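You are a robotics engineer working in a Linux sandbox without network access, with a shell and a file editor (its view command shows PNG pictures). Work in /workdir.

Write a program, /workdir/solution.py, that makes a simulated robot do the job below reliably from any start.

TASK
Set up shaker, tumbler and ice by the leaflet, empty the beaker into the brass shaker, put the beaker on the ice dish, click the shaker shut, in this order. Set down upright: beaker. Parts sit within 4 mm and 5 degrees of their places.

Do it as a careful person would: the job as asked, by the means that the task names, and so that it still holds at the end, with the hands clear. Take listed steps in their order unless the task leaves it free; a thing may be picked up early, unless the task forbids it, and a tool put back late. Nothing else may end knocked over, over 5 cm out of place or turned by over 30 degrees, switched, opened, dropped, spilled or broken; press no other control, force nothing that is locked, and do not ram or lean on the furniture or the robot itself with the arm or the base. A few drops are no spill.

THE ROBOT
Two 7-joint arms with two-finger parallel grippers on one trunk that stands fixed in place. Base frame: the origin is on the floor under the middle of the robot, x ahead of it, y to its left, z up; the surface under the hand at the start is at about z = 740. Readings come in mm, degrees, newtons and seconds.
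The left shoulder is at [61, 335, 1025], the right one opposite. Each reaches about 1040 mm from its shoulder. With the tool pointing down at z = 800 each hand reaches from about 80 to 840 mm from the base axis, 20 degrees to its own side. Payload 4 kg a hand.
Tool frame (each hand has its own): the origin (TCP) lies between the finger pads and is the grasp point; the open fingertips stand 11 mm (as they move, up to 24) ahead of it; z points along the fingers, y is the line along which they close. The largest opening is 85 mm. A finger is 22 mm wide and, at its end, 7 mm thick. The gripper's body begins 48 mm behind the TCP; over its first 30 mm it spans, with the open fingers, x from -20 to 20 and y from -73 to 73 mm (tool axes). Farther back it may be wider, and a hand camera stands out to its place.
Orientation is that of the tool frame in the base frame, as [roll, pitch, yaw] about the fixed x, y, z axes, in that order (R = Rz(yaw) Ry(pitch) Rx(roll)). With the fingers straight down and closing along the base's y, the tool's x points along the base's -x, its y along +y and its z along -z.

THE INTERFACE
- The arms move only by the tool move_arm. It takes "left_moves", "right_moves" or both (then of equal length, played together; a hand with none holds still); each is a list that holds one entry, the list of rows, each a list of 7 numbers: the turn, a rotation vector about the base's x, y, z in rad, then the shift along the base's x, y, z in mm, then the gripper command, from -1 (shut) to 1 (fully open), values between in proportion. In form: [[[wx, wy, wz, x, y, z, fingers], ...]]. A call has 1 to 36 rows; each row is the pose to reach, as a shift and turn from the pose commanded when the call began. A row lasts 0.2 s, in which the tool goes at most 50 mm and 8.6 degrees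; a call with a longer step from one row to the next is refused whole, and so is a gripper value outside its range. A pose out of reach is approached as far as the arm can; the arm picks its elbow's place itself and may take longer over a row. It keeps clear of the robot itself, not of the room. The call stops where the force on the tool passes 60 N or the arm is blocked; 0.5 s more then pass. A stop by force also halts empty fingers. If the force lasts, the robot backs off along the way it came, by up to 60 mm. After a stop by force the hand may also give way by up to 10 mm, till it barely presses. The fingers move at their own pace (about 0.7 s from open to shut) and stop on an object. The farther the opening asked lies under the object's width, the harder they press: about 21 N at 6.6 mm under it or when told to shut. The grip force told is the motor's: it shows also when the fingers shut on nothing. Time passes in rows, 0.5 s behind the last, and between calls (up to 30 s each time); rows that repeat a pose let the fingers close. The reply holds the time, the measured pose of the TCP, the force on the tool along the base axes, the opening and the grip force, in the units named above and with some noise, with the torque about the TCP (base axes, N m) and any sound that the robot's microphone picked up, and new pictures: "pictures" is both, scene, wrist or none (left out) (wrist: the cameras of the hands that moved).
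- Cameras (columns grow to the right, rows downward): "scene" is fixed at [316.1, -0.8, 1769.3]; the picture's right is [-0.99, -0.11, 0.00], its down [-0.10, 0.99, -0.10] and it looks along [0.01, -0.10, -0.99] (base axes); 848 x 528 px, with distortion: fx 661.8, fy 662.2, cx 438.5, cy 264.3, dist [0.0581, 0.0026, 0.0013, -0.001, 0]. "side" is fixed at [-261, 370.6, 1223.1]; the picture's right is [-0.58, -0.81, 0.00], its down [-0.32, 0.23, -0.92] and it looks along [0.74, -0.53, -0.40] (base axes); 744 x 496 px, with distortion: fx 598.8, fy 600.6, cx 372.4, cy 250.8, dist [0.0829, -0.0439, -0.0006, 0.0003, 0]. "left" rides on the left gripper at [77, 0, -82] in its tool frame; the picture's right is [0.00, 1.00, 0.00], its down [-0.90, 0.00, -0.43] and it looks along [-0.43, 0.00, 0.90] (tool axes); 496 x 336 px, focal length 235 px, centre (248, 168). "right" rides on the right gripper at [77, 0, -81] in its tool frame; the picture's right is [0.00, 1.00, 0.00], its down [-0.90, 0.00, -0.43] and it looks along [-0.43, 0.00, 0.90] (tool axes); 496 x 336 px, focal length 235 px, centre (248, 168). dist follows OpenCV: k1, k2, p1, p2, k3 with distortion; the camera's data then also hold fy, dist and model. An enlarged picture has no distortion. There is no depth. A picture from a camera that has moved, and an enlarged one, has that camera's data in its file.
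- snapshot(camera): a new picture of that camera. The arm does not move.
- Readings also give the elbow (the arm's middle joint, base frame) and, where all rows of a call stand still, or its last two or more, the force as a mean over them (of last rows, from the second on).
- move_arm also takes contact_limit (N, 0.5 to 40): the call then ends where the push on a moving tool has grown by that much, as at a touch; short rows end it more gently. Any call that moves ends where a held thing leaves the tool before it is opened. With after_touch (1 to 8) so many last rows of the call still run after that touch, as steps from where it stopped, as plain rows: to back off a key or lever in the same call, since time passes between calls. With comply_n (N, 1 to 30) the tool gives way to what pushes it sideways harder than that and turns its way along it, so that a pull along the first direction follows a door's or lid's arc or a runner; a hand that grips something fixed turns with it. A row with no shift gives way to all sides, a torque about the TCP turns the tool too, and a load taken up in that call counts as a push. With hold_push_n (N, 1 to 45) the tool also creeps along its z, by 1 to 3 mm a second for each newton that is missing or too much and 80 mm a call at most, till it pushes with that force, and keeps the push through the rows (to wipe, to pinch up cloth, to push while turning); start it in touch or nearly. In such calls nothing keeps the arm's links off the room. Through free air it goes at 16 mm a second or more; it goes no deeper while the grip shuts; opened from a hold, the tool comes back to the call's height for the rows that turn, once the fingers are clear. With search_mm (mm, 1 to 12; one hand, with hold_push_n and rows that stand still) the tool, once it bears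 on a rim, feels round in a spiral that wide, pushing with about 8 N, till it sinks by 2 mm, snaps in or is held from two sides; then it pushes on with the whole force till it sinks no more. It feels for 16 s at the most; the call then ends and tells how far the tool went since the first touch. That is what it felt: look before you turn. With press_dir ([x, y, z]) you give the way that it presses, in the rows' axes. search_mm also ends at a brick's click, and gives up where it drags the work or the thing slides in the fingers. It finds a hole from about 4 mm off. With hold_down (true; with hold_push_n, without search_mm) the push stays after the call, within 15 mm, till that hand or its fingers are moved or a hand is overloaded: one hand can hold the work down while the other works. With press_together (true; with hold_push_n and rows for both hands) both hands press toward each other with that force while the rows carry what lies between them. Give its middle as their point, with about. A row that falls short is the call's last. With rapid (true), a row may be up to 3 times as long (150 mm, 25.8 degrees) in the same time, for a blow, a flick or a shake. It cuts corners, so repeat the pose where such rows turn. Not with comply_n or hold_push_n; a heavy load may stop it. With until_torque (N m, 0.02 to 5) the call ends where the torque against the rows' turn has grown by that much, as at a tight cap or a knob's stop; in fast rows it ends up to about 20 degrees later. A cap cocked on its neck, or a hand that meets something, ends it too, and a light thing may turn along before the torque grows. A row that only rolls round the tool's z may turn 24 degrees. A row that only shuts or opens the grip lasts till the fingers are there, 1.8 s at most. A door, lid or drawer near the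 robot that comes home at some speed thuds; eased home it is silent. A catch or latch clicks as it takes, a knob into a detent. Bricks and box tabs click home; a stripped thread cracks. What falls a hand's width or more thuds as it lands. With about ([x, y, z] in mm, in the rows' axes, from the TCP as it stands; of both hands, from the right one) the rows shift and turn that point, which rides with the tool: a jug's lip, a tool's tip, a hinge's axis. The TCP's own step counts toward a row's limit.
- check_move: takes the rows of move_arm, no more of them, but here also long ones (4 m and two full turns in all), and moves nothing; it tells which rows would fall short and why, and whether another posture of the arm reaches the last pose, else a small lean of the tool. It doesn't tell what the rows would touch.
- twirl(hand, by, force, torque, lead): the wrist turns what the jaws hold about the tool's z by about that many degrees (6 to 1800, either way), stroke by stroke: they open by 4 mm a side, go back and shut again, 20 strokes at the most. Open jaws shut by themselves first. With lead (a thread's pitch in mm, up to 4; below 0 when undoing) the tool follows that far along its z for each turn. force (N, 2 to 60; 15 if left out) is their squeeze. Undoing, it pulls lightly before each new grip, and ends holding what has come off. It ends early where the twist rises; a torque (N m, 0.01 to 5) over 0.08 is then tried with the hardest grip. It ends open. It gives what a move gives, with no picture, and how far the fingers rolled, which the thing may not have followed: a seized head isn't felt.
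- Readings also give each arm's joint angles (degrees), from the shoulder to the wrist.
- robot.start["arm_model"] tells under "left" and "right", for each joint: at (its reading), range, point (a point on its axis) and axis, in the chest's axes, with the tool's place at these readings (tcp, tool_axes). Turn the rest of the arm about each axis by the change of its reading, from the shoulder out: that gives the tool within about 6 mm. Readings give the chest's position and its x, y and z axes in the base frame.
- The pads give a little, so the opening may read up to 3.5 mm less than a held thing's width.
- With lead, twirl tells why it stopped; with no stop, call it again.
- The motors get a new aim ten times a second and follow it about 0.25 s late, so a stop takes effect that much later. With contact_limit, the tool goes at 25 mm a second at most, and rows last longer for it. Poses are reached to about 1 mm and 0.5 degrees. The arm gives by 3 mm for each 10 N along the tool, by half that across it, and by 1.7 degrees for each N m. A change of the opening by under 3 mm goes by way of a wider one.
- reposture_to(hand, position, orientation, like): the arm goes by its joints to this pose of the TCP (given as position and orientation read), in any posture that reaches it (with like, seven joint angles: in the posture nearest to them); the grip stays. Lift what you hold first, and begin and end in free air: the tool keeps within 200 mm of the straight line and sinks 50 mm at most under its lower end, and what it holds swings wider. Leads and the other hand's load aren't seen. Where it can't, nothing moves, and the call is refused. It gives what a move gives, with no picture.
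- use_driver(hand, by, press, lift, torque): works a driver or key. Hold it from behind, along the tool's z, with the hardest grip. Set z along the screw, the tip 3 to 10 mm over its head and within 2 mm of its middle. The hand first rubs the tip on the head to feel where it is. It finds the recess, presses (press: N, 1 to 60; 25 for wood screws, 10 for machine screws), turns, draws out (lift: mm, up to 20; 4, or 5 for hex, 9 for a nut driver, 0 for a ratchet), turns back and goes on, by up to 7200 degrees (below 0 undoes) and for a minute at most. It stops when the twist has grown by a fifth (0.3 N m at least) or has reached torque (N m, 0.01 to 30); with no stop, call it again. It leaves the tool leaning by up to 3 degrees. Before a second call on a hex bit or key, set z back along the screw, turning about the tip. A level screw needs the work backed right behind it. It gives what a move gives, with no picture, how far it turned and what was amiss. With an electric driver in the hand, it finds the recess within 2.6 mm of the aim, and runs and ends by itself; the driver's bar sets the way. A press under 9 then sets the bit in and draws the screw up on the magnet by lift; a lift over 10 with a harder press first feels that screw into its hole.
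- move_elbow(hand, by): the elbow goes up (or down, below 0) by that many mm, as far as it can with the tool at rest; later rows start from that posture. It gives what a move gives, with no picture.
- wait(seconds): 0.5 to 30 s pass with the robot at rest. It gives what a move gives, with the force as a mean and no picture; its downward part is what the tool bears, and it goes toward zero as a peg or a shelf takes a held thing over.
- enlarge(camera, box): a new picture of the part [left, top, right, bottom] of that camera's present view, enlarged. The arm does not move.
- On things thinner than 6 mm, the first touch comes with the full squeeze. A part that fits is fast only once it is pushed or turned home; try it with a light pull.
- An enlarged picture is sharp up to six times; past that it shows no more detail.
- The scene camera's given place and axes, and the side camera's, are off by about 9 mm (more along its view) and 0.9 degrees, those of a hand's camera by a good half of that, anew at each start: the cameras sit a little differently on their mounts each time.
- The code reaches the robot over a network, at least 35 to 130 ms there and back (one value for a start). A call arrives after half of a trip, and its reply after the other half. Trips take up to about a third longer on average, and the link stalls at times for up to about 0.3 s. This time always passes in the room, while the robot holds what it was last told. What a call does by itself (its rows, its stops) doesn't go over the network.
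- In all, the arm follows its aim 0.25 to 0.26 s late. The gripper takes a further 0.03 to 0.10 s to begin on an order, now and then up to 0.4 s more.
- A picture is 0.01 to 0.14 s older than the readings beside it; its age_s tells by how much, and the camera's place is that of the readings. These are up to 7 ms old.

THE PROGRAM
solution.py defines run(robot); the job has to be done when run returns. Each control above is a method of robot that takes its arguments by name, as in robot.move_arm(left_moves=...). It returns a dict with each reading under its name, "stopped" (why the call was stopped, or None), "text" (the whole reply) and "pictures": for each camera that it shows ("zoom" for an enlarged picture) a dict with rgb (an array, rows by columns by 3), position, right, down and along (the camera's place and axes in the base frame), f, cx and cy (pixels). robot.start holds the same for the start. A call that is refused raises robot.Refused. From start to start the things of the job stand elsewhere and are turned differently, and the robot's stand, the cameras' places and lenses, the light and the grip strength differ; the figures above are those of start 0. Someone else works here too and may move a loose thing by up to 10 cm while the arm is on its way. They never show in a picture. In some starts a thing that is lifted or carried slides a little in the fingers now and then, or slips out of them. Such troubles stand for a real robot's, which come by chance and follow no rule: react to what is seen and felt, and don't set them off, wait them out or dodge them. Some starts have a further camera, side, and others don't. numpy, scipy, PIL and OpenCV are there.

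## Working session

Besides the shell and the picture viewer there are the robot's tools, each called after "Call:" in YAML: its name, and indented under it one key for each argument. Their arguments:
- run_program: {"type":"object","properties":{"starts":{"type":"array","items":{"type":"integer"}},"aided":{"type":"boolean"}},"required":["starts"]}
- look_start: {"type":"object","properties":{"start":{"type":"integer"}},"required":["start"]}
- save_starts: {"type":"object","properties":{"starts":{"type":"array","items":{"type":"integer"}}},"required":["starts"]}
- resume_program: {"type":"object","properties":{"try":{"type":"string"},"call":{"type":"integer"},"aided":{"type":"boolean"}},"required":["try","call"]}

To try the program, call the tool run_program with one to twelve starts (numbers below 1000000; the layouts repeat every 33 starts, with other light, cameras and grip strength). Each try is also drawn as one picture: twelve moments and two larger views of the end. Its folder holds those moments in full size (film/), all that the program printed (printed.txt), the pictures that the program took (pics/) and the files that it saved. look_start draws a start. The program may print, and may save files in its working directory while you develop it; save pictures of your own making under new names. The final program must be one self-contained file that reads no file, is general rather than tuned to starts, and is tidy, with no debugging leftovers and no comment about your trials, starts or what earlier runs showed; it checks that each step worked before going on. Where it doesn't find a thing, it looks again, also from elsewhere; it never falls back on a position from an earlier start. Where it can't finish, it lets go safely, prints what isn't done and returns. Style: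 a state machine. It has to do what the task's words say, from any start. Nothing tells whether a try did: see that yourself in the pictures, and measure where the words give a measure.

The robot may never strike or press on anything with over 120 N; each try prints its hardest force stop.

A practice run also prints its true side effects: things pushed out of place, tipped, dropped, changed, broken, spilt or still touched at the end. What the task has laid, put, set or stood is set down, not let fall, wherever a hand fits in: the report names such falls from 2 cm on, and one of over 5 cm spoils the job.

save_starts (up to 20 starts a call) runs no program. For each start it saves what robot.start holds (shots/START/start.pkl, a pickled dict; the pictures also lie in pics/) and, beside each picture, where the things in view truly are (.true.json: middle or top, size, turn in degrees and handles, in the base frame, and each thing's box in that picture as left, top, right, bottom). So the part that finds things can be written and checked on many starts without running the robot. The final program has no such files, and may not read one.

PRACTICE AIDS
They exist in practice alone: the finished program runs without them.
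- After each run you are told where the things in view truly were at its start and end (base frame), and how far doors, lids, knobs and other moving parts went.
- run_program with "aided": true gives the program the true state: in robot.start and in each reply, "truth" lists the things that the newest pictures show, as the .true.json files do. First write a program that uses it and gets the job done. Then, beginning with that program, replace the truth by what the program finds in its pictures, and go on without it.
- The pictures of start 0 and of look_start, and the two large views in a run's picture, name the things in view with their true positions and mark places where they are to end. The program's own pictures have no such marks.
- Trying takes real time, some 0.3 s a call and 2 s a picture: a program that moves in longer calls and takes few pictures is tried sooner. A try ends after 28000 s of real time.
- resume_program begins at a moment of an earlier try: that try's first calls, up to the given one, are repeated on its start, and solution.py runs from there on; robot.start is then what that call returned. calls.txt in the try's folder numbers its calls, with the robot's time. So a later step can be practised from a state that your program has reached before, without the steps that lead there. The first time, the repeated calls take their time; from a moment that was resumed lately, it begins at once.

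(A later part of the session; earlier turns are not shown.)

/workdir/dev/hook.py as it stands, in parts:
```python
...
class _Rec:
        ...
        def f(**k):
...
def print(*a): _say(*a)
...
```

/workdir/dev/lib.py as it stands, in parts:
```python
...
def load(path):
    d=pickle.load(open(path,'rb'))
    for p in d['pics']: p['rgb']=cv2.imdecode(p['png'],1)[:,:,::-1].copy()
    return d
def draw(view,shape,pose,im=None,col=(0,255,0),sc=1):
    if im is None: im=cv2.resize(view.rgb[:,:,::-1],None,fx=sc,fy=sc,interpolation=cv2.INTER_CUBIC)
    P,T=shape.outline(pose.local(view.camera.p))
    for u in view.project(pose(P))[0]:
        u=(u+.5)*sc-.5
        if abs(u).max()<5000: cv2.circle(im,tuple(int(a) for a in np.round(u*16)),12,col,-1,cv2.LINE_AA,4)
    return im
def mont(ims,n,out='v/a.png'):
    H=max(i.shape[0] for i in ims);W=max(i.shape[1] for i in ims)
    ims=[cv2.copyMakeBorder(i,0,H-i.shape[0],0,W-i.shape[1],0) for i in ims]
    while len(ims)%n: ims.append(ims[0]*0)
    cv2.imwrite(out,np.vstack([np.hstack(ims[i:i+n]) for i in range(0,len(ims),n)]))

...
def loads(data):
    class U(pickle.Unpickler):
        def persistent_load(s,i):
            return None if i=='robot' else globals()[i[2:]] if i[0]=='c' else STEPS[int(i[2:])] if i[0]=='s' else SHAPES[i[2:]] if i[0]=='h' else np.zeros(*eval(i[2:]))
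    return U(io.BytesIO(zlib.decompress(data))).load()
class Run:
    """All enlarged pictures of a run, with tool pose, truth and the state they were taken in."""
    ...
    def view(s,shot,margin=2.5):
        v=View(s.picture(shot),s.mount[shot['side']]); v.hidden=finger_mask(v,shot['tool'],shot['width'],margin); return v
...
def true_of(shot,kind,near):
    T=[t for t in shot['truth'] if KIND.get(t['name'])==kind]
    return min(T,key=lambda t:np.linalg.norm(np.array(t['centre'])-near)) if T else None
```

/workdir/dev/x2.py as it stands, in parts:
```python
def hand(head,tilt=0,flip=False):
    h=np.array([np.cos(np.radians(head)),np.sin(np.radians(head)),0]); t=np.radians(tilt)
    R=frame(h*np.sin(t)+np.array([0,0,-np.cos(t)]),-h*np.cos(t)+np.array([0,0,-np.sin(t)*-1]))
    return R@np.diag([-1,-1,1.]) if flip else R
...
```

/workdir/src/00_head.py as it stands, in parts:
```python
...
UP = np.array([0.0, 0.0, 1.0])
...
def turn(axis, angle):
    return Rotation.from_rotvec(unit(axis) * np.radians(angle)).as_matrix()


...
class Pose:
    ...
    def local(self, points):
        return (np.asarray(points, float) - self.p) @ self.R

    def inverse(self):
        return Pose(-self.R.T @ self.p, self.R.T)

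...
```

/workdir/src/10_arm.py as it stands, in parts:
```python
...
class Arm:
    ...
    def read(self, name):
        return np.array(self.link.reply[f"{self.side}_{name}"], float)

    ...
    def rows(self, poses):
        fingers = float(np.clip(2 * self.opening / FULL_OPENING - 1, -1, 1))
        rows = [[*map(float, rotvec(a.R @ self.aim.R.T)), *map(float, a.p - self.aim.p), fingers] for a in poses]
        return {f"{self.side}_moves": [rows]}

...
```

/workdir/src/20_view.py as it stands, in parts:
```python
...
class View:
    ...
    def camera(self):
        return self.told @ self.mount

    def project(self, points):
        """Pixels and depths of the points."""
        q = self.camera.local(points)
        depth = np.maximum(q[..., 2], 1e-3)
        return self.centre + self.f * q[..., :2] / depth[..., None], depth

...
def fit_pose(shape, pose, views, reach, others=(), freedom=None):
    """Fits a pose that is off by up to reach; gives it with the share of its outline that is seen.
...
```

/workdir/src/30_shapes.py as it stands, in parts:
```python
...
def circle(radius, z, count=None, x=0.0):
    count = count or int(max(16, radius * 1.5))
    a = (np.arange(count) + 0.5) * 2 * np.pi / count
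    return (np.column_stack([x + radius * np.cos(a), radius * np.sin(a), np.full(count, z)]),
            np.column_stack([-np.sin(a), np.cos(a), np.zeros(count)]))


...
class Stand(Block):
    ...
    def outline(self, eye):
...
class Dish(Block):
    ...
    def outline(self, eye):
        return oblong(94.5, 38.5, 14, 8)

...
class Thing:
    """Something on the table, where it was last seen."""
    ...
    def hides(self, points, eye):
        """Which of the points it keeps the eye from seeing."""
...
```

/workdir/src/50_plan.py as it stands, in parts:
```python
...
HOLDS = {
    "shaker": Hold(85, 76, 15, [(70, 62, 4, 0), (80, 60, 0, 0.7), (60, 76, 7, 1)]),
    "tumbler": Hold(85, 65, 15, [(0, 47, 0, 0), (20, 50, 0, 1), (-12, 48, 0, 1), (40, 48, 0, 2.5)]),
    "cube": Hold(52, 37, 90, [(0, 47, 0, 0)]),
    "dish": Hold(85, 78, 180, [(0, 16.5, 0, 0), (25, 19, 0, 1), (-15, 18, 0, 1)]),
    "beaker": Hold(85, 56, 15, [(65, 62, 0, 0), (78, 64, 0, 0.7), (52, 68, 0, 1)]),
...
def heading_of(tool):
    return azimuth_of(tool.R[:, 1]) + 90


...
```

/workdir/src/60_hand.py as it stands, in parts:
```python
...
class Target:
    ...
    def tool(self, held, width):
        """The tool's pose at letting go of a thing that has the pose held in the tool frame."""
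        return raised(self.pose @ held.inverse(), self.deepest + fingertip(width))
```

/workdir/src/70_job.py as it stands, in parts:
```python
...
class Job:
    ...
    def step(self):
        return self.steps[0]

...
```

Call:
resume_program:
  try: "016_start3"
  call: 320
  aided: true

```text
start 3: the program ran to its end; ended at 539 s after 5 calls; force stops 0; side effects: cobbler cap is still touched; picture: runs/017_start3/film.png
truly, at the start (base frame, mm): brass shaker middle [645.0, 126.0, 777.0], turned -90.0 degrees; low tumbler middle [594.0, -229.0, 782.0], turned 24.0 degrees; big ice cube middle [405.0, 220.0, 772.0], turned -3.0 degrees; big ice cube middle [405.0, 158.0, 772.0], turned 4.0 degrees; big ice cube middle [405.0, 96.0, 772.0], turned -1.0 degrees; beaker middle [496.0, 235.0, 806.0], turned -109.0 degrees; ice dish middle [405.0, 158.0, 754.0], turned -90.0 degrees; strainer insert middle [522.0, -392.0, 763.0], turned 104.0 degrees; domed shaker lid middle [326.0, -160.0, 774.0], turned 54.0 degrees; shaker cap middle [350.0, -333.0, 758.0], turned -36.0 degrees; slate stand middle [468.0, -70.0, 760.0], turned -90.0 degrees; shaker board middle [468.0, -70.0, 745.0], turned -90.0 degrees
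truly, at the end (base frame, mm): brass shaker middle [470.0, -23.0, 818.0], turned 88.0 degrees; low tumbler middle [469.0, -124.0, 794.0], turned 24.0 degrees; big ice cube middle [469.0, -126.0, 784.0], turned 91.0 degrees; big ice cube middle [474.0, -27.0, 818.0], turned 0.0 degrees; big ice cube middle [474.0, -22.0, 781.0], turned 1.0 degrees; beaker middle [405.0, 157.0, 810.0], turned -109.0 degrees; ice dish middle [405.0, 158.0, 754.0], turned -90.0 degrees; strainer insert middle [471.0, -23.0, 882.0], turned 134.0 degrees; domed shaker lid middle [472.0, -24.0, 898.0], turned 58.0 degrees; shaker cap middle [476.0, -25.0, 930.0], turned -29.0 degrees; slate stand middle [468.0, -70.0, 760.0], turned -90.0 degrees; shaker board middle [468.0, -70.0, 745.0], turned -90.0 degrees; leaflet middle [805.0, -58.0, 873.0], turned -95.0 degrees
 real 53
```

```bash
cd /workdir && cat runs/017_start3/log.txt; ls runs/017_start3/pics; tail -8 runs/017_start3/calls.txt | cut -c1-250
```

```text
   #323 stopped in row 4 (right hand): TOUCH's line, as far along as t [] [475.6 -24.2 953.3] [-0.3 -0.5  0.1] 46.3
touch [ 1.6  0.4 17. ]
   #324 stopped in row 3 (right hand): it sank and bears again, or is held from two sides; the com [] [476.8 -24.6 944.4] [-1.4  0.6  1.3] 46.1
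clock: 537.5
left_position: [159.2, 558.5, 1080.1]
left_orientation: [179.9, 0.0, 45.2]
left_wrist_force: [-0.3, 0.2, 0.5]
left_mean force: [-0.01, -0.01, 0.03]
left_moment: [0.0, 0.01, -0.05]
left_grip_width: 85.1
left_grasp_force: 0.1
left_joint angles: [-55.1, -8.7, 9.8, 108.0, 1.4, 80.6, 19.4]
left_elbow: [19.2, 280.0, 1442.8]
right_position: [476.8, -24.6, 944.4]
right_orientation: [179.3, 14.3, -15.1]
right_wrist_force: [-1.4, 0.6, 1.3]
right_mean force: [-1.02, -0.02, 7.13]
right_moment: [-0.01, 0.0, 0.02]
right_grip_width: 46.1
right_grasp_force: 31.4
right_joint angles: [57.2, 49.4, 58.7, 69.8, -44.8, 95.4, -17.9]
right_elbow: [245.1, -64.4, 1292.9]
right joints allow a turn about the tool's z of: [170.0, -260.0]
the right tool went since the first touch: [0.9, -0.6, -7.5]
chest position: [-0.1, -0.0, 1024.8]
chest axes: [[1.0, 0.0, 0.0], [0.0, 1.0, 0.0], [0.0, 0.0, 1.0]]
stoppe
after [ 2.8 -0.   8.1] (8.569108748817262, 1.4632750065893856) [-1.4  0.6  1.3] 46.1
[('brass shaker', [470.0, -23.0, 818.0], 1), ('low tumbler', [469.0, -124.0, 794.0], 0), ('big ice cube', [469.0, -126.0, 784.0], 0), ('big ice cube', [474.0, -27.0, 818.0], 1), ('big ice cube', [473.0, -22.0, 781.0], 1), ('beaker', [405.0, 157.0, 810.0], 0), ('ice dish', [405.0, 158.0, 754.0], 0), ('strainer insert', [471.0, -23.0, 882.0], 1), ('domed shaker lid', [472.0, -24.0, 898.0], 1), ('shaker cap', [476.0, -25.0, 930.0], 20), ('slate stand', [468.0, -70.0, 760.0], 0), ('shaker board', [468.0, -70.0, 745.0], 0), ('leaflet', [805.0, -58.0, 873.0], 0)]
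still [ 3.1 -0.2  8.2] [-0.5  0.9  1.4]
359_zoom.json
359_zoom.png
364_right.json
364_right.png
318 519.4 s check_move
319 523.8 s move_arm
320 523.9 s enlarge
321 525.0 s move_arm
322 526.5 s move_arm
323 527.9 s move_arm
324 537.5 s move_arm
325 538.8 s move_arm
```

```bash
cd /workdir && for r in runs/016_*; do echo $r $(ls $r/pics | wc -l); done; cat dev/t14.py; df -h /workdir | tail -1; free -m
```

```text
runs/016_start12 188
runs/016_start16 254
runs/016_start17 344
runs/016_start22 202
runs/016_start23 192
runs/016_start24 240
runs/016_start26 396
runs/016_start29 426
runs/016_start3 232
runs/016_start30 144
runs/016_start5 214
runs/016_start8 152
exec(open('/workdir/dev/lib.py').read())
rows=[]
for name in sys.argv[1:]:
    r=Run(name); seen=set(); out=[]
    for sh in r.shots:
        if sh['state']!='carry': continue
        j=loads(sh['ck'][3]); held=j.hand.held; key=(j.name,)
        if key in seen: continue
        seen.add(key)
        v=r.view(sh); v.told=sh['tool'].inverse()@v.told
        pose,score=fit_pose(held.shape,held.pose,[v],3,freedom=[4,0.3,4,0.5,5,0.5])
        t=true_of(sh,held.kind,sh['tool'].p); c=sh['tool'].local(np.array(t['centre'],float))
        e=pose(held.shape.middle)-c; e0=held.centre-c
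        rows.append((name,sh['side'],held.kind,e,e0)); out.append(f"{sh['side'][0]} {held.kind[:4]}[{e[0]:.1f} {e[1]:.1f} {e[2]:.1f}]")
    print(name[4:],' '.join(out))
for k in HOLDS:
    E=np.array([r[3] for r in rows if r[2]==k]);E0=np.array([r[4] for r in rows if r[2]==k])
    if len(E): print(k,len(E),'fit',E.mean(0),E.std(0),'prior',E0.mean(0),E0.std(0))
/dev/vda        252G  2.3G   79G   3% /
               total        used        free      shared  buff/cache   available
Mem:            3991         288        3776          13         102        3703
Swap:              0           0           0
```

```bash
cd /workdir && cat > dev/t17.py <<'EOF'
exec(open('/workdir/dev/lib.py').read())
ims=[];rows=[]
for name in sys.argv[1:]:
    r=Run(name); seen=set(); out=[]
    for sh in r.shots:
        if sh['state']!='carry': continue
        j=loads(sh['ck'][3]); held=j.hand.held; key=(j.name,)
        if key in seen or j.setting_aside: continue
        seen.add(key)
        if held.kind in ('cube','dish'): continue
        v=r.view(sh); tool=sh['tool']
        v2=r.view(sh); v2.told=tool.inverse()@v2.told
        pose,score=fit_pose(held.shape,held.pose,[v2],3,freedom=[4,0.3,4,0.5,5,0.5])
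        H=Thing(held.kind,tool@pose)
        base=j.scene[j.step.base]
        hid=[H]+([j.scene[n] for n in j.placed if n!=j.step.base and not j.scene[n].shape.clear and n!='shaker'] if j.step.base!='lid' else [])
        if j.step.base=='stand': hid=[H]+[j.scene[n] for n in j.placed]
        bp,bs=fit_pose(base.shape,base.pose,[v],4,hid,[10,10,3,.01,.01,.01 if base.kind!='dish' else 3])
        B=Thing(base.kind,bp)
        t=true_of(sh,held.kind,tool.p); tb=true_of(sh,base.kind,base.centre)
        if tb is None: continue
        Rl=turn(UP,heading_of(tool))
        e=(H.centre-t['centre'])@Rl; eb=(B.centre-tb['centre'])@Rl; e0=(base.centre-tb['centre'])@Rl
        rows.append((held.kind,e-eb,e-e0,e,eb,bs))
        if name==sys.argv[1] or name==sys.argv[2]:
            im=draw(v,H.shape,H.pose,sc=1); 
            P,T=B.shape.outline(B.pose.local(v.camera.p)); P=B.pose(P); P=P[~H.hides(P,v.camera.p)]
            for u in v.project(P)[0]:
                if abs(u).max()<5000: cv2.circle(im,tuple(int(a) for a in np.round(u*16)),14,(255,0,255),-1,cv2.LINE_AA,4)
            ims.append(cv2.resize(im,(496,336)))
for k in HOLDS:
    R=[r for r in rows if r[0]==k]
    if R:
        print(k,len(R),'score',np.round([r[5] for r in R],2))
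        for i,n in ((1,'rel new'),(2,'rel old'),(3,'held'),(4,'base')):
            E=np.array([r[i] for r in R]); print('  ',n,E.mean(0),E.std(0))
mont(ims,4)
EOF
python3 dev/t17.py 016_start3 016_start5 016_start12 016_start23 016_start24 016_start29 016_start26 016_start30 016_start17
```

```text
shaker 8 score [0.   0.32 0.34 0.14 0.   0.   0.   0.  ]
   rel new [-0.5   0.02  0.1 ] [0.82 0.95 1.38]
   rel old [-0.54 -0.16  0.23] [0.96 0.69 0.45]
   held [-0.85 -0.1   0.23] [1.15 0.33 0.45]
   base [-0.35 -0.12  0.12] [0.7 1.  1.4]
tumbler 8 score [0.55 0.54 0.61 0.54 0.59 0.62 0.6  0.59]
   rel new [-0.99  0.22 -1.84] [0.84 0.73 1.17]
   rel old [-1.27 -0.06 -1.43] [0.99 0.85 0.97]
   held [-1.35  0.21 -1.43] [1.1  0.37 0.97]
   base [-0.36 -0.02  0.41] [0.67 0.69 0.38]
beaker 6 score [0.4 0.  0.  0.  0.  0. ]
   rel new [-0.44 -0.35 -0.95] [0.8  0.95 0.62]
   rel old [-0.44 -0.35 -0.87] [0.8  0.95 0.58]
   held [-0.51  0.1  -0.36] [0.74 0.88 0.58]
   base [-0.07  0.46  0.58] [0.98 1.25 0.18]
strainer 6 score [0.53 0.44 0.51 0.57 0.49 0.53]
   rel new [ 0.3   0.42 -4.75] [3.91 0.28 2.48]
   rel old [ 1.15  0.21 -0.1 ] [4.07 0.75 1.08]
   held [ 0.65  0.17 -0.64] [4.07 0.55 1.08]
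   base [ 0.35 -0.25  4.11] [0.48 0.52 2.49]
lid 6 score [0.55 0.57 0.46 0.57 0.54 0.39]
   rel new [-0.57  0.17 -2.87] [0.36 0.4  1.59]
   rel old [ 0.36 -0.45  0.74] [0.52 1.11 0.63]
   held [-0.04 -0.14  0.19] [0.44 0.77 0.63]
   base [ 0.53 -0.31  3.07] [0.19 0.72 1.43]
cap 6 score [0.61 0.56 0.46 0.56 0.4  0.61]
   rel new [-1.22 -0.12 -2.3 ] [0.52 0.3  0.78]
   rel old [-0.43 -0.06  0.05] [0.55 0.51 0.46]
   held [-0.67 -0.26 -0.15] [0.71 0.34 0.46]
   base [ 0.54 -0.14  2.15] [0.83 0.29 0.48]
```

View /workdir/v/a.png

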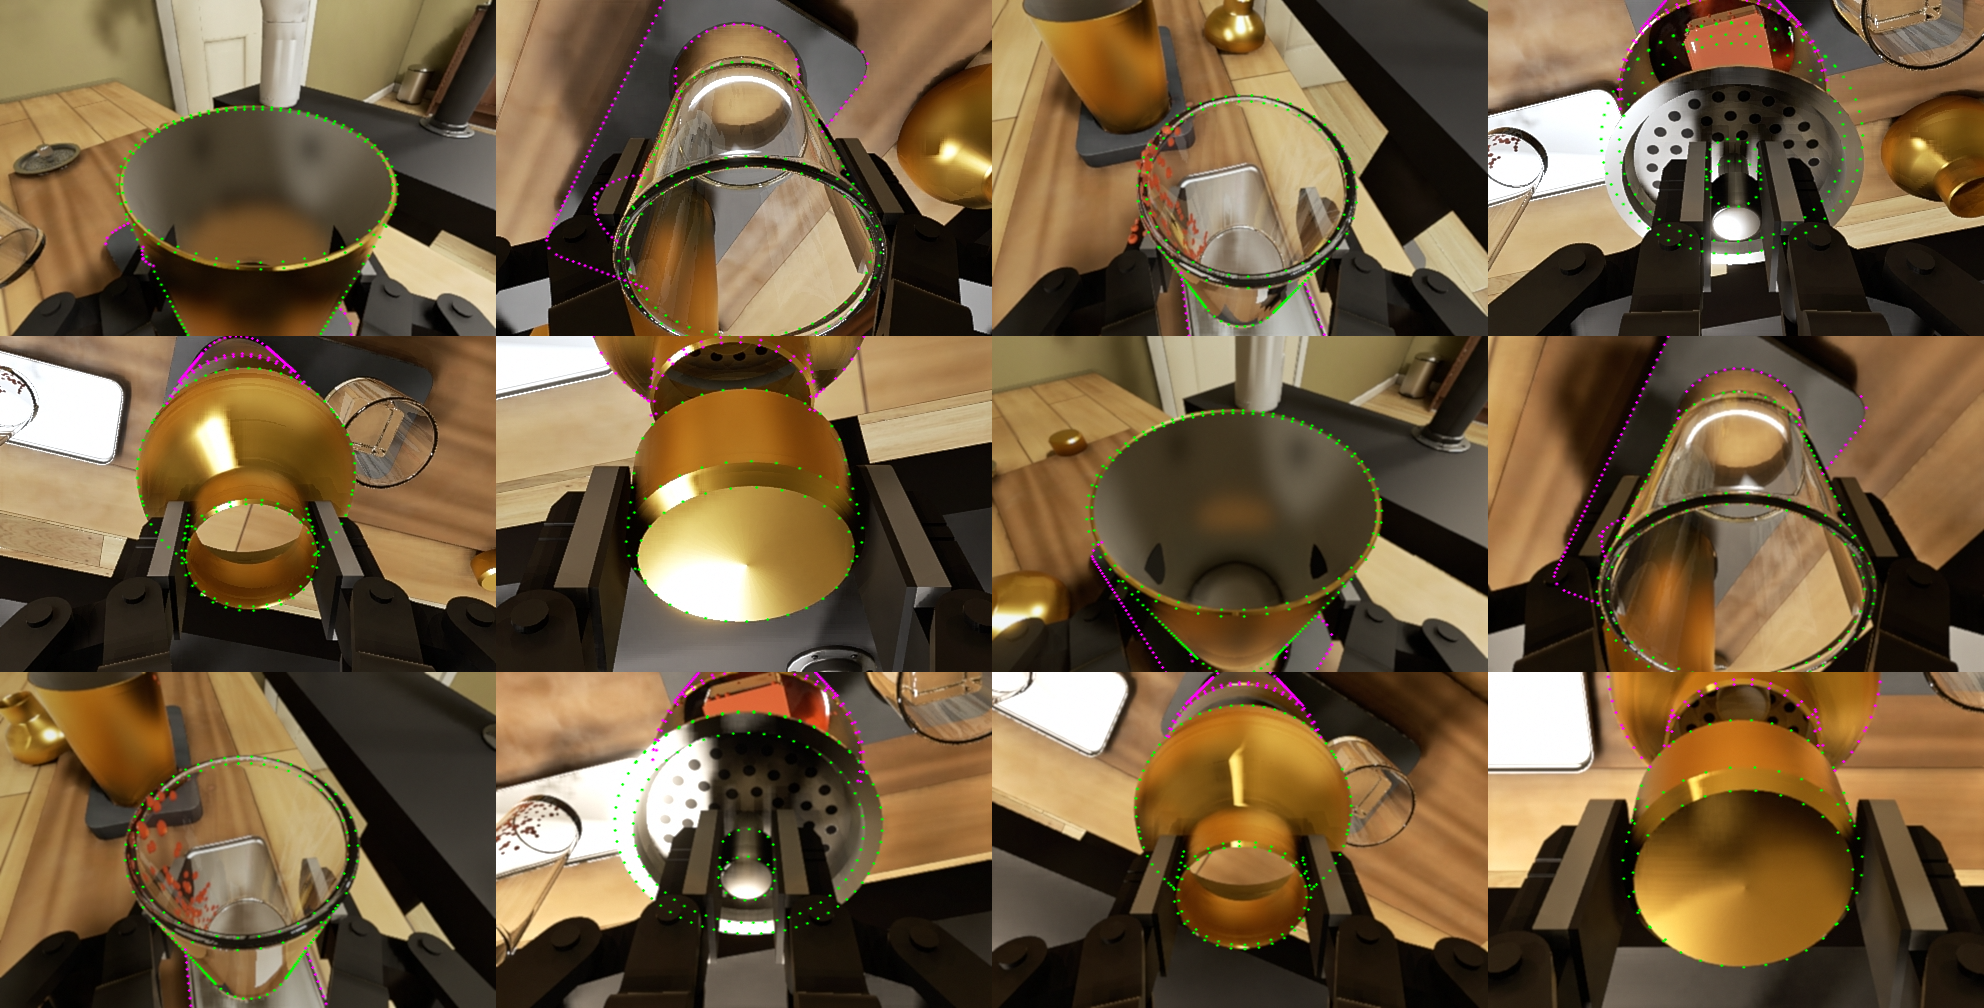

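```bash
cd /workdir && cat > dev/t18.py <<'EOF'
exec(open('/workdir/dev/lib.py').read())
for name in sys.argv[1:]:
    L=pickle.load(open(f'runs/{name}/log.pkl','rb')); last=dict(L['start'])
    if name==sys.argv[1]: print(np.array(last['arm_model']['right']['range']).tolist(), last['arm_model']['right']['axis'], last['arm_model']['right']['point'])
    for i,(n,k,r) in enumerate(L['log']):
        if n=='reposture_to':
            s=k['hand']; f=lambda a:np.round(a).astype(int).tolist()
            print(name[4:],i+1,s[0],f(last[s+'_position']),f(last[s+'_joint angles']),'->',f(k['position']),f(k['like']),'REFUSED' if isinstance(r,str) else (f(r[s+'_joint angles']) if np.abs(np.array(r[s+'_joint angles'])-k['like']).max()>20 else ''))
        if not isinstance(r,str): last.update(r)
EOF
python3 dev/t18.py 016_start30 016_start29 016_start3
```

```text
[[-175.0, 175.0], [-126.0, 126.0], [-175.0, 175.0], [2.0, 145.0], [-175.0, 175.0], [-117.0, 117.0], [-175.0, 175.0]] [[0.0, 0.0, 1.0], [-0.6122, 0.7907, 0.0], [-0.1295, -0.1002, -0.9865], [-0.606, 0.7955, -0.0013], [-0.795, -0.6057, -0.0335], [-0.606, 0.7954, 0.0001], [0.0, -0.0001, 1.0]] [[60.0, -330.0, -128.4], [63.3, -334.2, 0.0], [94.4, -318.2, 207.5], [117.8, -292.0, 415.1], [279.6, -160.7, 422.1], [363.8, -96.4, 425.6], [363.6, -96.3, 258.1]]
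start30 3 l [363, 283, 1193] [115, -26, 67, 82, 25, 107, 138] -> [175, 596, 1080] [-67, -3, 0, 103, 0, 80, 22] 
start30 7 r [364, -96, 1141] [38, 9, 0, 79, 0, 92, 143] -> [623, -258, 1050] [24, 38, 20, 55, 3, 88, -88] 
start30 44 r [552, 14, 1050] [57, 45, 40, 46, -13, 93, -79] -> [177, -601, 1080] [-67, -2, 0, 102, 0, 80, 22] 
start30 199 r [493, 86, 1049] [-126, -46, -140, 41, -28, 99, 60] -> [606, -78, 1050] [23, 43, -4, 42, 3, 95, 64] REFUSED
start30 202 r [493, 85, 1090] [-128, -47, -140, 31, -29, 107, 58] -> [449, 126, 1050] [51, 43, 5, 43, -3, 95, -48] REFUSED
start30 205 r [493, 85, 1130] [-134, -50, -148, 14, -28, 118, 52] -> [449, 126, 1050] [51, 43, 5, 43, -3, 95, -48] REFUSED
start30 211 r [490, 82, 1148] [-138, -48, -175, 14, -5, 117, 49] -> [449, 126, 1050] [51, 43, 5, 43, -3, 95, -48] REFUSED
start30 216 r [488, 80, 1050] [-126, -43, -147, 46, -22, 94, 59] -> [177, -601, 1080] [-67, -2, 0, 102, 0, 80, 22] 
start29 3 l [352, 134, 1186] [32, 6, -2, 75, 0, 100, 146] -> [178, 601, 1080] [-67, -2, 0, 102, 0, 80, 22] 
start29 7 r [407, -214, 1163] [-26, 14, -60, 76, 12, 97, 149] -> [423, -401, 1050] [12, 6, 13, 101, 14, 71, -84] 
start29 44 r [377, -109, 1050] [54, 12, 9, 94, 13, 77, -103] -> [178, -599, 1080] [-67, -2, 0, 102, 0, 80, 22] 
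start29 53 l [424, 64, 1048] [-101, -42, -105, 73, -25, 93, -90] -> [367, 51, 1062] [46, 14, 6, 87, -1, 79, -41] 
start29 90 l [356, 78, 1049] [83, -3, 42, 112, 3, 52, -2] -> [403, 193, 1050] [-24, 17, -30, 96, -21, 78, 112] 
start29 116 l [416, -68, 1051] [-10, 76, -79, 68, -6, 78, 92] -> [315, -99, 1050] [83, 16, 9, 96, 31, 57, -78] 
start29 123 l [436, -16, 1052] [-18, 49, -88, 86, 30, 65, 38] -> [178, 601, 1080] [-67, -2, 0, 102, 0, 80, 22] 
start29 172 r [330, -136, 1050] [49, 0, -16, 115, 35, 68, -102] -> [378, -318, 1050] [-36, 1, -7, 114, -34, 72, 109] [0, 0, 29, 115, -34, 72, 109]
start29 233 r [393, -233, 1051] [75, -6, 54, 110, 6, 62, -5] -> [178, -599, 1080] [-67, -2, 0, 102, 0, 80, 22] 
start29 272 l [437, 264, 1051] [112, -40, 90, 99, 12, 72, 71] -> [438, 197, 1050] [-39, 50, -51, 83, -22, 90, 116] 
start29 333 l [381, 68, 1049] [-18, 39, -36, 92, -37, 84, 123] -> [240, 21, 1050] [81, 0, -5, 115, 36, 63, -94] 
start29 337 l [239, 21, 1052] [66, 0, -20, 114, 36, 63, -94] -> [358, 122, 1050] [-4, 6, -13, 109, -33, 69, 103] 
start29 361 r [319, -88, 1051] [54, 0, -16, 115, 36, 63, -95] -> [398, -224, 1050] [-21, 5, -12, 110, -34, 69, 104] 
start29 381 r [336, -327, 1052] [-11, -2, -7, 107, -5, 77, -61] -> [51, -167, 1050] [102, 2, -26, 115, 18, 94, -153] REFUSED
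start29 409 l [178, 604, 1082] [-55, -2, 11, 102, 1, 80, 22] -> [288, 133, 1050] [55, -2, 5, 109, 11, 72, -84] 
start29 463 r [320, -89, 1051] [43, 1, -27, 114, 36, 63, -94] -> [398, -224, 1050] [-21, 5, -12, 110, -34, 69, 104] 
start29 599 l [437, -20, 1050] [-17, 46, -83, 86, 25, 63, 42] -> [178, 601, 1080] [-67, -2, 0, 102, 0, 80, 22] 
start3 2 l [393, 239, 1160] [-44, 18, -81, 80, 18, 97, 145] -> [177, 597, 1080] [-66, -2, 0, 103, 0, 80, 22] 
start3 6 r [452, -84, 1120] [20, 22, -19, 67, 7, 92, 142] -> [474, -293, 1050] [32, 16, 21, 90, 10, 76, -94] 
start3 43 r [417, -9, 1049] [87, 34, 63, 78, -15, 82, -74] -> [178, -601, 1080] [-67, -2, 0, 102, 0, 80, 22] 
start3 46 l [178, 596, 1080] [-74, -2, -8, 102, 0, 80, 22] -> [475, 163, 1053] [49, 24, 27, 79, 4, 83, -104] 
start3 89 l [405, 159, 1050] [106, -12, 69, 112, 17, 54, -16] -> [421, 279, 1050] [-38, 16, -29, 97, -21, 78, 112] 
start3 136 l [434, 31, 1051] [-18, 71, -65, 70, -19, 89, 106] -> [366, -20, 1050] [76, 12, 10, 102, 33, 57, -81] 
start3 143 l [473, 81, 1048] [-34, 50, -92, 91, 31, 64, 36] -> [177, 597, 1080] [-66, -2, 0, 103, 0, 80, 22] 
start3 164 r [369, -104, 1051] [35, 4, -27, 112, 37, 62, -92] -> [448, -224, 1050] [-23, 10, -17, 104, -32, 66, 97] 
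start3 251 l [421, 216, 1051] [-60, 67, -89, 96, 3, 71, 84] -> [319, 100, 1050] [69, 0, 0, 115, 35, 65, -98] [46, 1, -23, 114, 36, 65, -98]
start3 255 l [315, 99, 1054] [46, 0, -24, 114, 35, 66, -98] -> [383, 258, 1050] [-26, 2, -9, 113, -34, 71, 107] 
start3 368 r [341, -336, 1050] [77, 25, 113, 109, -25, 86, -27] -> [269, -453, 1050] [-78, 3, -11, 114, -27, 86, 134] 
```

```bash
cd /workdir && grep -n -B3 -A12 "slipped" runs/016_*/log.txt | cut -c1-260 | sed 's/runs.016_//; s/stock stand.*| /stock ... /'
```

```text
start29/log.txt-108-Done: the strainer in the shaker
start29/log.txt-109-[561s #363] choose lid right grip [ 3.6  0.  63.5] head -180 lean 7
start29/log.txt-110-  #366 hover True 0.47 moved [-0.6  0.2 -0. ] err[-1.   0.8 -1.4] t8/8
start29/log.txt:111:Trouble at 'grasp': the lid slipped out of the fingers
start29/log.txt-112-   check: right hand would fall short: row 7, 8, 9, 10 (row 7: the arm would meet the robot's body; short by 20.0 mm and 7.0 degrees; no clear posture reaches t
start29/log.txt-113-   REFUSED reposture_to it found no way there; nothing moved
start29/log.txt-114-Trouble at 'look_again': the arm finds no way there
start29/log.txt-115-   reposture left
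start29/log.txt-116-[613s #432] stock ... lid 0.44 [ 277. -321.  774.] t9
start29/log.txt-117-[625s #434] choose lid right grip [ 3.5  0.9 63.5] head -165 lean 6
start29/log.txt-118-  #437 hover True 0.46 moved [-1.1 -1.2 -0. ] err[-1.6 -0.1 -0.2] t9/7
start29/log.txt-119-  #444 held 0.59 w40.0 prior err[-1.9 -0.3 -1.2] t0/1 fit err[-1.7  0.6 -1.4] t2/1
start29/log.txt-120-   #447 stopped in row 10 (right hand): TOUCH's line, as far along as  [] [ 419.1 -121.4  939.5] [-0.5  0.5 -1.4] 40.0
start29/log.txt-121-  #447 down [1.4 0.8 8.9] head -165
start29/log.txt-122-Trouble at 'let_down': the lid caught on something above its place
start29/log.txt-123-  #451 held 0.59 w40.0 prior err[-1.5  0.5 -1.7] t0/1 fit err[-1.9  0.2 -1.6] t1/1
--
start29/log.txt-130-[683s #467] choose cap left grip [ 0.  0. 32.] head -194 lean 17
start29/log.txt-131-  #470 hover True 0.59 moved [-0.6 -1.5 -0. ] err[-0.4 -0.1 -1.8] t17/16
start29/log.txt-132-   #474 stopped in row 1 (left hand): the held thing left the tool; the commanded pose is now the  [] [ 290.  -226.4  799.9] [ 0.7 -0.6  0.4] 0.2
start29/log.txt:133:Trouble at 'grasp': the cap slipped out of the fingers
start29/log.txt-134-[714s #496] stock ... dish 0.75 [342.  19. 755.] t0
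start29/log.txt-135-[743s #546] stock ... cap 0.36 [ 290. -222.  756.] t14
start29/log.txt-136-[743s #546] choose cap left grip [ 0.  0. 32.] head -180 lean 14
start29/log.txt-137-  #549 hover True 0.58 moved [-0.8 -2.4 -0. ] err[-0.9 -0.4 -0.9] t14/13
start29/log.txt-138-  #556 held 0.71 w46.0 prior err[ 2.1 -0.5 -0.1] t0/0 fit err[-3.2  1.  -2.7] t1/0
start29/log.txt-139-   #559 stopped in row 4 (left hand): TOUCH's line, as far along as th [] [ 421.4 -123.3  956.5] [0.1 0.4 1.6] 46.0
start29/log.txt-140-  #559 down [ 0.1 -0.3 15. ] head -195
start29/log.txt-141-Trouble at 'let_down': the cap caught on something above its place
start29/log.txt-142-  #563 held 0.66 w46.0 prior err[-2.5  0.3 -3.1] t0/0 fit err[-2.8  0.3 -3.1] t0/0
start29/log.txt-143-   #566 stopped in row 6 (left hand): TOUCH's line, as far along as th [] [ 421.2 -123.4  955.6] [-0.7  0.   0.8] 46.0
start29/log.txt-144-  #566 down [-0.2 -0.5 14. ] head -195
start29/log.txt-145-Trouble at 'let_down': the cap caught on something above its place
--
start5/log.txt-20-[189s #116] choose tumbler right grip [ 0.  0. 47.] head -240 lean 0
start5/log.txt-21-  #119 hover True 0.68 moved [-0.1  0.7 -0. ] err[-0.6  0.3 -0.5] t0/0
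start5/log.txt-22-   #125 stopped in row 11 (right hand): the held thing left the tool; the commanded pose is now th [] [ 417.  -124.5  838.8] [-0.6  0.3 -0.3] 0.0
start5/log.txt:23:Trouble at 'carry': the tumbler slipped out of the fingers
start5/log.txt-24-[216s #145] stock ... cap 
start5/log.txt-25-[216s #145] choose tumbler right grip [ 0.  0. 47.] head -210 lean 0
start5/log.txt-26-  #148 hover True 0.67 moved [0.2 0.3 0. ] err[-0.6  0.9 -0.5] t0/0
start5/log.txt-27-  #155 held 0.73 w65.0 prior err[-0.   0.4 -0.8] t0/0 fit err[-0.6  2.1 -1.5] t1/0
start5/log.txt-28-   #158 stopped in row 8 (right hand): TOUCH's line, as far along as t [] [ 417.8 -125.7  811.6] [ 0.4  0.2 -1.3] 65.0
start5/log.txt-29-  #158 down [-0.3  0.8  6. ] head -240
start5/log.txt-30-Trouble at 'let_down': the tumbler caught on something above its place
start5/log.txt-31-  #162 held 0.73 w64.6 prior err[-0.   1.7 -1.4] t0/1 fit err[-0.   1.8 -1.3] t0/1
start5/log.txt-32-   #165 stopped in row 10 (right hand): TOUCH's line, as far along as  [] [ 418.2 -125.3  807.7] [ 0.1  1.4 -1.3] 64.6
start5/log.txt-33-  #165 down [0.1 1.3 2.2] head -240
start5/log.txt-34-   reposture right
start5/log.txt-35-[269s #174]  check 0.74 off [ 0.4 -0.2  0. ] err[-0.2 -0.2 -0.7] t0/0 free 0.74 err[-0.3 -0.3 -0.3] t0/0
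```

```bash
cd /workdir && sed -i "s/\[10,10,3,.01,.01,.01 if/[10,10,.01,.01,.01,.01 if/; s/if held.kind in ('cube','dish')/if held.kind in ('dish',)/; s/hid=\[H\]+(\[/hid=opaque([H])+([/" dev/t17.py && python3 dev/t17.py 016_start3 016_start5 016_start12 016_start23 016_start24 016_start29 016_start26 016_start30 016_start17 | grep -v held
cat > dev/t19.py <<'EOF'
exec(open('/workdir/dev/lib.py').read())
for name in sys.argv[1:]:
    r=Run(name); out=[]; seen=set()
    for sh in r.shots:
        if sh['state']!='check': continue
        j=loads(sh['ck'][3])
        if not j.name.startswith('cube') or j.name in seen: continue
        seen.add(j.name)
        t=true_of(sh,'cube',j.target.pose.p+UP*18); b=true_of(sh,j.step.base,j.target.pose.p)
        e=(np.array(t['centre'])-b['centre'])@turn(UP,heading_of(j.hand.arm.aim))
        out.append(f"{j.step.base[:2]} {e[:2].round()} t{t['tilt']}")
    sh=r.shots[-1]; b=true_of(sh,'shaker',np.zeros(3))
    print(name,out,[ (np.array(t['centre'])-b['centre']).tolist()+[t['tilt']] for t in sh['truth'] if b and t['name']=='big ice cube' and abs(t['centre'][1]-b['centre'][1])<20])
EOF
python3 dev/t19.py 016_start3 016_start5 016_start12 016_start23 016_start24 016_start29 016_start26 016_start30
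```

```text
shaker 8 score [0.   0.3  0.34 0.13 0.   0.   0.   0.  ]
   rel new [-0.25 -0.31  0.23] [1.28 0.7  0.45]
   rel old [-0.54 -0.16  0.23] [0.96 0.69 0.45]
   base [-0.59  0.21  0.  ] [1.04 0.61 0.  ]
tumbler 8 score [0.53 0.58 0.55 0.57 0.59 0.6  0.57 0.59]
   rel new [-0.94  0.2  -1.43] [0.81 0.77 0.97]
   rel old [-1.27 -0.06 -1.43] [0.99 0.85 0.97]
   base [-0.41  0.01  0.  ] [0.76 0.74 0.  ]
cube 23 score [0.42 0.44 0.48 0.36 0.45 0.47 0.43 0.38 0.5  0.44 0.42 0.53 0.44 0.43 0.51 0.39 0.37 0.54 0.4  0.4  0.49 0.4  0.42]
   rel new [-0.09  0.17 -0.17] [0.83 0.45 1.67]
   rel old [-0.53  0.12 -0.17] [1.23 0.85 1.67]
   base [-0.12 -0.34 -0.52] [0.87 0.87 0.04]
beaker 6 score [0.49 0.46 0.43 0.51 0.39 0.38]
   rel new [ 1.08 -0.8  -0.87] [0.98 1.12 0.58]
   rel old [-0.44 -0.35 -0.87] [0.8  0.95 0.58]
   base [-1.6  0.9  0.5] [1.59 1.37 0.  ]
strainer 6 score [0.52 0.44 0.43 0.49 0.38 0.45]
   rel new [ 0.82  0.38 -0.1 ] [3.62 0.3  1.08]
   rel old [ 1.15  0.21 -0.1 ] [4.07 0.75 1.08]
   base [-0.17 -0.21 -0.55] [0.48 0.57 0.  ]
lid 6 score [0.56 0.55 0.44 0.54 0.53 0.42]
   rel new [-0.22  0.2   0.74] [0.42 0.4  0.63]
   rel old [ 0.36 -0.45  0.74] [0.52 1.11 0.63]
   base [ 0.19 -0.34 -0.55] [0.2  0.71 0.  ]
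cap 6 score [0.46 0.52 0.43 0.49 0.41 0.55]
   rel new [-0.16 -0.28  0.05] [0.69 0.37 0.46]
   rel old [-0.43 -0.06  0.05] [0.55 0.51 0.46]
   base [-0.52  0.03 -0.2 ] [0.74 0.44 0.  ]
016_start3 ['sh [ 1. -5.] t0', 'sh [ 5. -0.] t0', 'tu [-1. -0.] t0'] [[0.0, -6.0, 0.0, 0], [4.0, 1.0, -37.0, 0]]
016_start5 ['sh [1. 1.] t0', 'sh [-2. -1.] t0', 'tu [ 2. -0.] t0'] [[4.0, 1.0, 0.0, 0], [4.0, 0.0, -37.0, 0]]
016_start12 ['sh [ 2. -3.] t0', 'sh [ 5. -0.] t0', 'tu [-1.  1.] t0'] [[5.0, 3.0, 0.0, 0], [7.0, 0.0, -37.0, 0]]
016_start23 ['sh [3. 2.] t0', 'sh [ 5. -2.] t90', 'tu [ 0. -1.] t90'] [[2.0, 5.0, 0.0, 90], [-3.0, 1.0, -37.0, 0]]
016_start24 ['sh [-5.  2.] t0', 'sh [ 1. -1.] t0', 'tu [ 2. -1.] t0'] [[3.0, 4.0, -37.0, 0], [0.0, -3.0, 0.0, 0]]
016_start29 ['sh [0. 2.] t0', 'sh [7. 3.] t0', 'tu [1. 1.] t0'] [[5.0, 5.0, 0.0, 0], [5.0, -4.0, -37.0, 0]]
016_start26 ['sh [0. 0.] t0', 'sh [-1.  1.] t0', 'tu [0. 0.] t0'] [[0.0, 0.0, -37.0, 0], [1.0, 1.0, 0.0, 0]]
016_start30 ['sh [ 1. -3.] t0', 'sh [ 0. -2.] t0'] [[-2.0, -2.0, -37.0, 0], [-2.0, 0.0, 0.0, 0]]
```

```bash
cd /workdir && cat dump.py | head -30; python3 dump.py | cut -c1-230
```

```text
import json,pickle,glob,sys
ab={'brass shaker':'SH','low tumbler':'TU','big ice cube':'ic','beaker':'BE','ice dish':'DI','strainer insert':'ST','domed shaker lid':'LID','shaker cap':'CAP','slate stand':'stand','leaflet':'LF'}
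for s in range(33):
    T={}
    for c in ['scene','side','left','right']:
        try: d=json.load(open(f'shots/{s}/pics/000_{c}.true.json'))
        except: continue
        for t in d['things']:
            T[(t['name'],tuple(t['centre']))]=t
    st=([t for t in T.values() if t['name'] in('slate stand','shaker board')]+[{'centre':[0,0,0]}])[0]['centre']
    o=f'{s} stand{int(st[0]),int(st[1])} '
    for k,t in T.items():
        n=ab.get(t['name'],t['name'])
        if n in('stand','shaker board'): continue
        c=t['centre']
        o+=f"{n}({int(c[0]-st[0])},{int(c[1]-st[1])},{int(c[2])}"+(f" t{t['tilt']}" if t['tilt'] else '')+(f" y{int(t['yaw'])}" if n in('DI','LF') or (n=='SH' and t['tilt']) else '')+') '
    print(o)
0 stand(368, -120) SH(179,112,798 t57 y24) TU(65,-272,786) ic(-63,290,772) ic(-63,228,772) ic(-63,166,772) BE(86,270,806) DI(-63,228,754 y-90) ST(129,-29,759 t10) LID(-52,-180,779) CAP(-154,-38,752) LF(337,14,873 y-80) 
1 stand(518, -70) SH(146,183,799) TU(103,-26,786) ic(-63,290,772) ic(-63,228,772) ic(-63,166,772) BE(81,364,796) DI(-63,228,754 y-90) ST(68,-363,759 t9) LID(-116,-208,777 t11) CAP(-101,-336,757 t15) 
2 stand(368, -70) SH(96,206,809) TU(-21,-162,786) ic(-63,290,772) ic(-63,228,772) ic(-63,166,772) BE(33,361,796) DI(-63,228,754 y-90) ST(96,-322,763) LID(143,-36,774 t7) CAP(-42,-345,758 t16) LF(316,7,873 y-91) 
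3 stand(468, -70) SH(177,196,777 t87 y-90) TU(126,-159,782 t14) ic(-63,290,772) ic(-63,228,772) ic(-63,166,772) BE(28,305,806) DI(-63,228,754 y-90) ST(54,-322,763) LID(-142,-90,774 t7) CAP(-118,-263,758 t18) 
4 stand(518, -70) SH(71,197,809) TU(144,-124,776) ic(-63,290,772) ic(-63,228,772) ic(-63,166,772) BE(119,357,796) DI(-63,228,754 y-90) ST(-147,-296,753) LID(-145,16,774 t7) CAP(12,-177,762) 
5 stand(418, -70) SH(201,213,777 t87 y106) TU(155,-200,776) ic(-63,290,772) ic(-63,228,772) ic(-63,166,772) BE(69,328,806) DI(-63,228,754 y-90) ST(125,-342,759 t11) LID(126,-87,776 t9) CAP(-4,-329,762) 
6 stand(518, -70) SH(145,111,799) TU(129,-167,781 t12) ic(-63,291,768) ic(-66,249,768) ic(-77,198,772) BE(95,312,806) DI(-54,186,754 y12) ST(-71,-377,753) LID(135,-35,775 t8) CAP(148,-283,752) 
7 stand(468, -20) SH(83,169,809) TU(128,-90,782 t13) ic(-63,290,768) ic(-63,228,768) ic(-70,176,772) BE(94,299,806) DI(-87,165,754 y-176) ST(43,-316,763) LID(-4,-169,779) CAP(-90,-32,762) 
8 stand(418, -20) SH(48,180,809) TU(60,-243,786) ic(-63,290,768) ic(-63,228,768) ic(-63,166,768) BE(8,282,806) DI(-76,387,744 y173) ST(150,-93,753) LID(-127,-312,775 t8) CAP(-28,-323,762) 
9 stand(418, -70) SH(45,162,809) TU(75,-170,786) ic(-63,290,772) ic(-63,228,772) ic(-63,166,772) BE(88,305,806) DI(-63,228,754 y-90) ST(-47,-197,763) LID(-137,-71,775 t8) CAP(-30,-377,752) LF(316,69,873 y-72) 
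10 stand(0, 0) SH(566,110,809) TU(655,-175,776) ic(455,220,772) ic(455,158,772) ic(455,96,772) BE(549,199,806) DI(455,158,754 y-90) ST(620,-413,761 t13) LID(394,-193,776 t10) CAP(507,-236,762) 
11 stand(0, 0) SH(660,181,799) TU(654,-140,776) ic(455,270,772) ic(455,208,772) ic(455,146,772) BE(559,307,806) DI(455,208,754 y-90) ST(522,-322,763) LID(378,-104,775 t8) CAP(396,-350,757 t14) 
12 stand(418, -170) SH(101,209,809) TU(142,-149,776) ic(-65,290,776 t14) ic(-65,228,776 t13) ic(-60,167,777) BE(9,382,796) DI(-93,259,754 y-90) ST(-53,-368,754 t2) LID(-141,-267,775 t7) CAP(15,-285,762) LF(327,-17,873 y-89) 
13 stand(418, -20) SH(139,198,804 t11 y-102) TU(104,-125,786) ic(-63,290,772) ic(-63,228,772) ic(-63,166,772) BE(21,328,806) DI(-63,228,754 y-90) ST(96,-237,763) LID(-52,-180,779) CAP(-87,0,762) 
14 stand(468, -20) SH(133,99,804 t13 y-105) TU(156,-114,776) ic(-64,293,768) ic(-62,244,772) ic(-63,166,768) BE(146,277,796) DI(-37,234,754 y-173) ST(55,-367,754 t2) LID(-89,-287,779) CAP(78,-241,762) LF(315,-40,873 y-89) 
15 stand(518, -70) SH(74,210,809) TU(137,-72,776) ic(-63,290,772) ic(-63,228,772) ic(-63,166,772) BE(50,390,796) DI(-63,228,754 y-90) ST(-103,-314,763) LID(136,55,775 t8) CAP(156,-184,752) 
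16 stand(0, 0) SH(684,-87,777 t87 y-98) TU(656,-154,781 t10) ic(455,170,768) ic(455,108,768) ic(455,46,768) BE(607,174,806) DI(522,77,754 y-88) ST(483,-493,753) LID(389,-141,776 t9) CAP(657,-350,752) 
17 stand(468, -120) SH(80,192,809) TU(121,-164,783 t16) ic(-64,292,776 t11) ic(-60,202,768 t90) ic(-63,165,768) BE(100,371,796) DI(-43,334,754 y-82) ST(117,-49,761 t14) LID(47,-367,774 t7) CAP(-149,-299,752) 
18 stand(0, 0) SH(561,45,803 t10 y39) TU(570,-235,776) ic(355,220,772) ic(355,158,772) ic(355,96,772) BE(484,236,806) DI(355,158,754 y-90) ST(478,-363,763) LID(442,-235,779) CAP(269,-215,752) 
19 stand(468, -70) SH(135,186,804 t12 y177) TU(120,-57,783 t17) ic(-63,290,772) ic(-63,228,772) ic(-63,166,772) BE(61,325,806) DI(-63,228,754 y-90) ST(93,-290,763) LID(-144,-150,774 t7) CAP(-77,-360,752) 
20 stand(518, -170) SH(47,195,809) TU(129,-99,781 t13) ic(-63,290,772) ic(-63,228,772) ic(-63,166,772) BE(24,372,796) DI(-63,228,754 y-90) ST(38,-371,753) LID(-52,-180,779) CAP(-120,-274,758 t16) 
21 stand(468, -70) SH(140,98,804 t10 y-164) TU(125,-92,782 t14) ic(-63,290,772) ic(-63,228,772) ic(-63,166,772) BE(24,296,806) DI(-63,228,754 y-90) ST(86,-346,760 t12) LID(-135,-129,775 t8) CAP(-114,-4,759 t21) 
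22 stand(0, 0) SH(592,204,802 t48 y-139) TU(540,-73,783 t15) ic(355,320,772) ic(355,258,772) ic(355,196,772) BE(470,405,796) DI(355,258,754 y-90) ST(282,-168,759 t9) LID(356,-337,774 t7) CAP(285,-53,752) 
23 stand(468, -120) SH(48,180,809) TU(104,-81,786) ic(-38,287,768 t90) ic(-33,235,768 t90) ic(-63,166,768) BE(50,358,796) DI(-119,211,752 t9 y84) ST(102,-244,763) LID(-33,-347,776 t10) CAP(-120,-51,758 t16) 
24 stand(0, 0) SH(602,100,804 t12 y-66) TU(593,-250,782 t14) ic(469,298,758) ic(336,192,772) ic(412,134,772) BE(616,198,796) DI(375,166,754 y-46) ST(602,-365,759 t10) LID(399,-297,779) CAP(350,-77,758 t18) 
25 stand(468, -120) SH(166,101,777 t87 y84) TU(-47,-154,786) ic(-63,290,772) ic(-63,228,772) ic(-63,166,772) BE(139,309,796) DI(-63,228,754 y-90) ST(82,-339,762 t15) LID(-134,25,775 t8) CAP(142,-82,752) 
26 stand(368, 30) SH(150,157,799) TU(125,-40,782 t14) ic(-64,290,776 t13) ic(-64,228,776 t13) ic(-24,192,772) BE(91,297,806) DI(-36,241,754 y-89) ST(44,-339,761 t15) LID(-138,-150,775 t8) CAP(136,-164,752) 
27 stand(518, -70) SH(75,176,809) TU(123,-86,782 t15) ic(-63,290,772) ic(-63,228,772) ic(-63,166,772) BE(133,311,796) DI(-63,228,754 y-90) ST(59,-375,753) LID(130,50,776 t9) CAP(50,-221,762) 
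28 stand(468, -70) SH(67,186,809) TU(126,-165,782 t14) ic(-63,290,772) ic(-48,232,772) ic(-64,167,776 t12) BE(141,293,796) DI(-45,239,754 y97) ST(96,-308,763) LID(-138,-73,775 t8) CAP(-65,-339,759 t21) 
29 stand(418, -170) SH(194,172,777 t87 y116) TU(98,-88,786) ic(-62,294,768) ic(-60,254,768) ic(-55,195,772) BE(94,323,806) DI(-76,188,754 y-5) ST(35,-345,760 t13) LID(-138,-154,775 t8) CAP(-121,-55,758 t16) 
30 stand(0, 0) SH(799,102,796 t62 y87) TU(748,-45,781 t12) ic(555,270,772) ic(555,208,772) ic(555,146,772) BE(716,275,806) DI(555,208,754 y-90) ST(760,-289,754 t2) LID(480,-304,775 t8) CAP(645,-392,752) 
31 stand(368, -20) SH(42,206,809) TU(78,-171,786) ic(-63,290,772) ic(-63,228,772) ic(-63,166,772) BE(47,380,796) DI(-63,228,754 y-90) ST(-22,-367,754 t2) LID(-135,-36,775 t8) CAP(91,-284,762) 
32 stand(0, 0) SH(723,69,777 t87 y89) TU(648,-182,781 t12) ic(455,170,772) ic(455,108,772) ic(455,46,772) BE(615,245,796) DI(455,108,754 y-90) ST(395,-173,760 t12) LID(604,-337,779) CAP(435,-393,762) 
```

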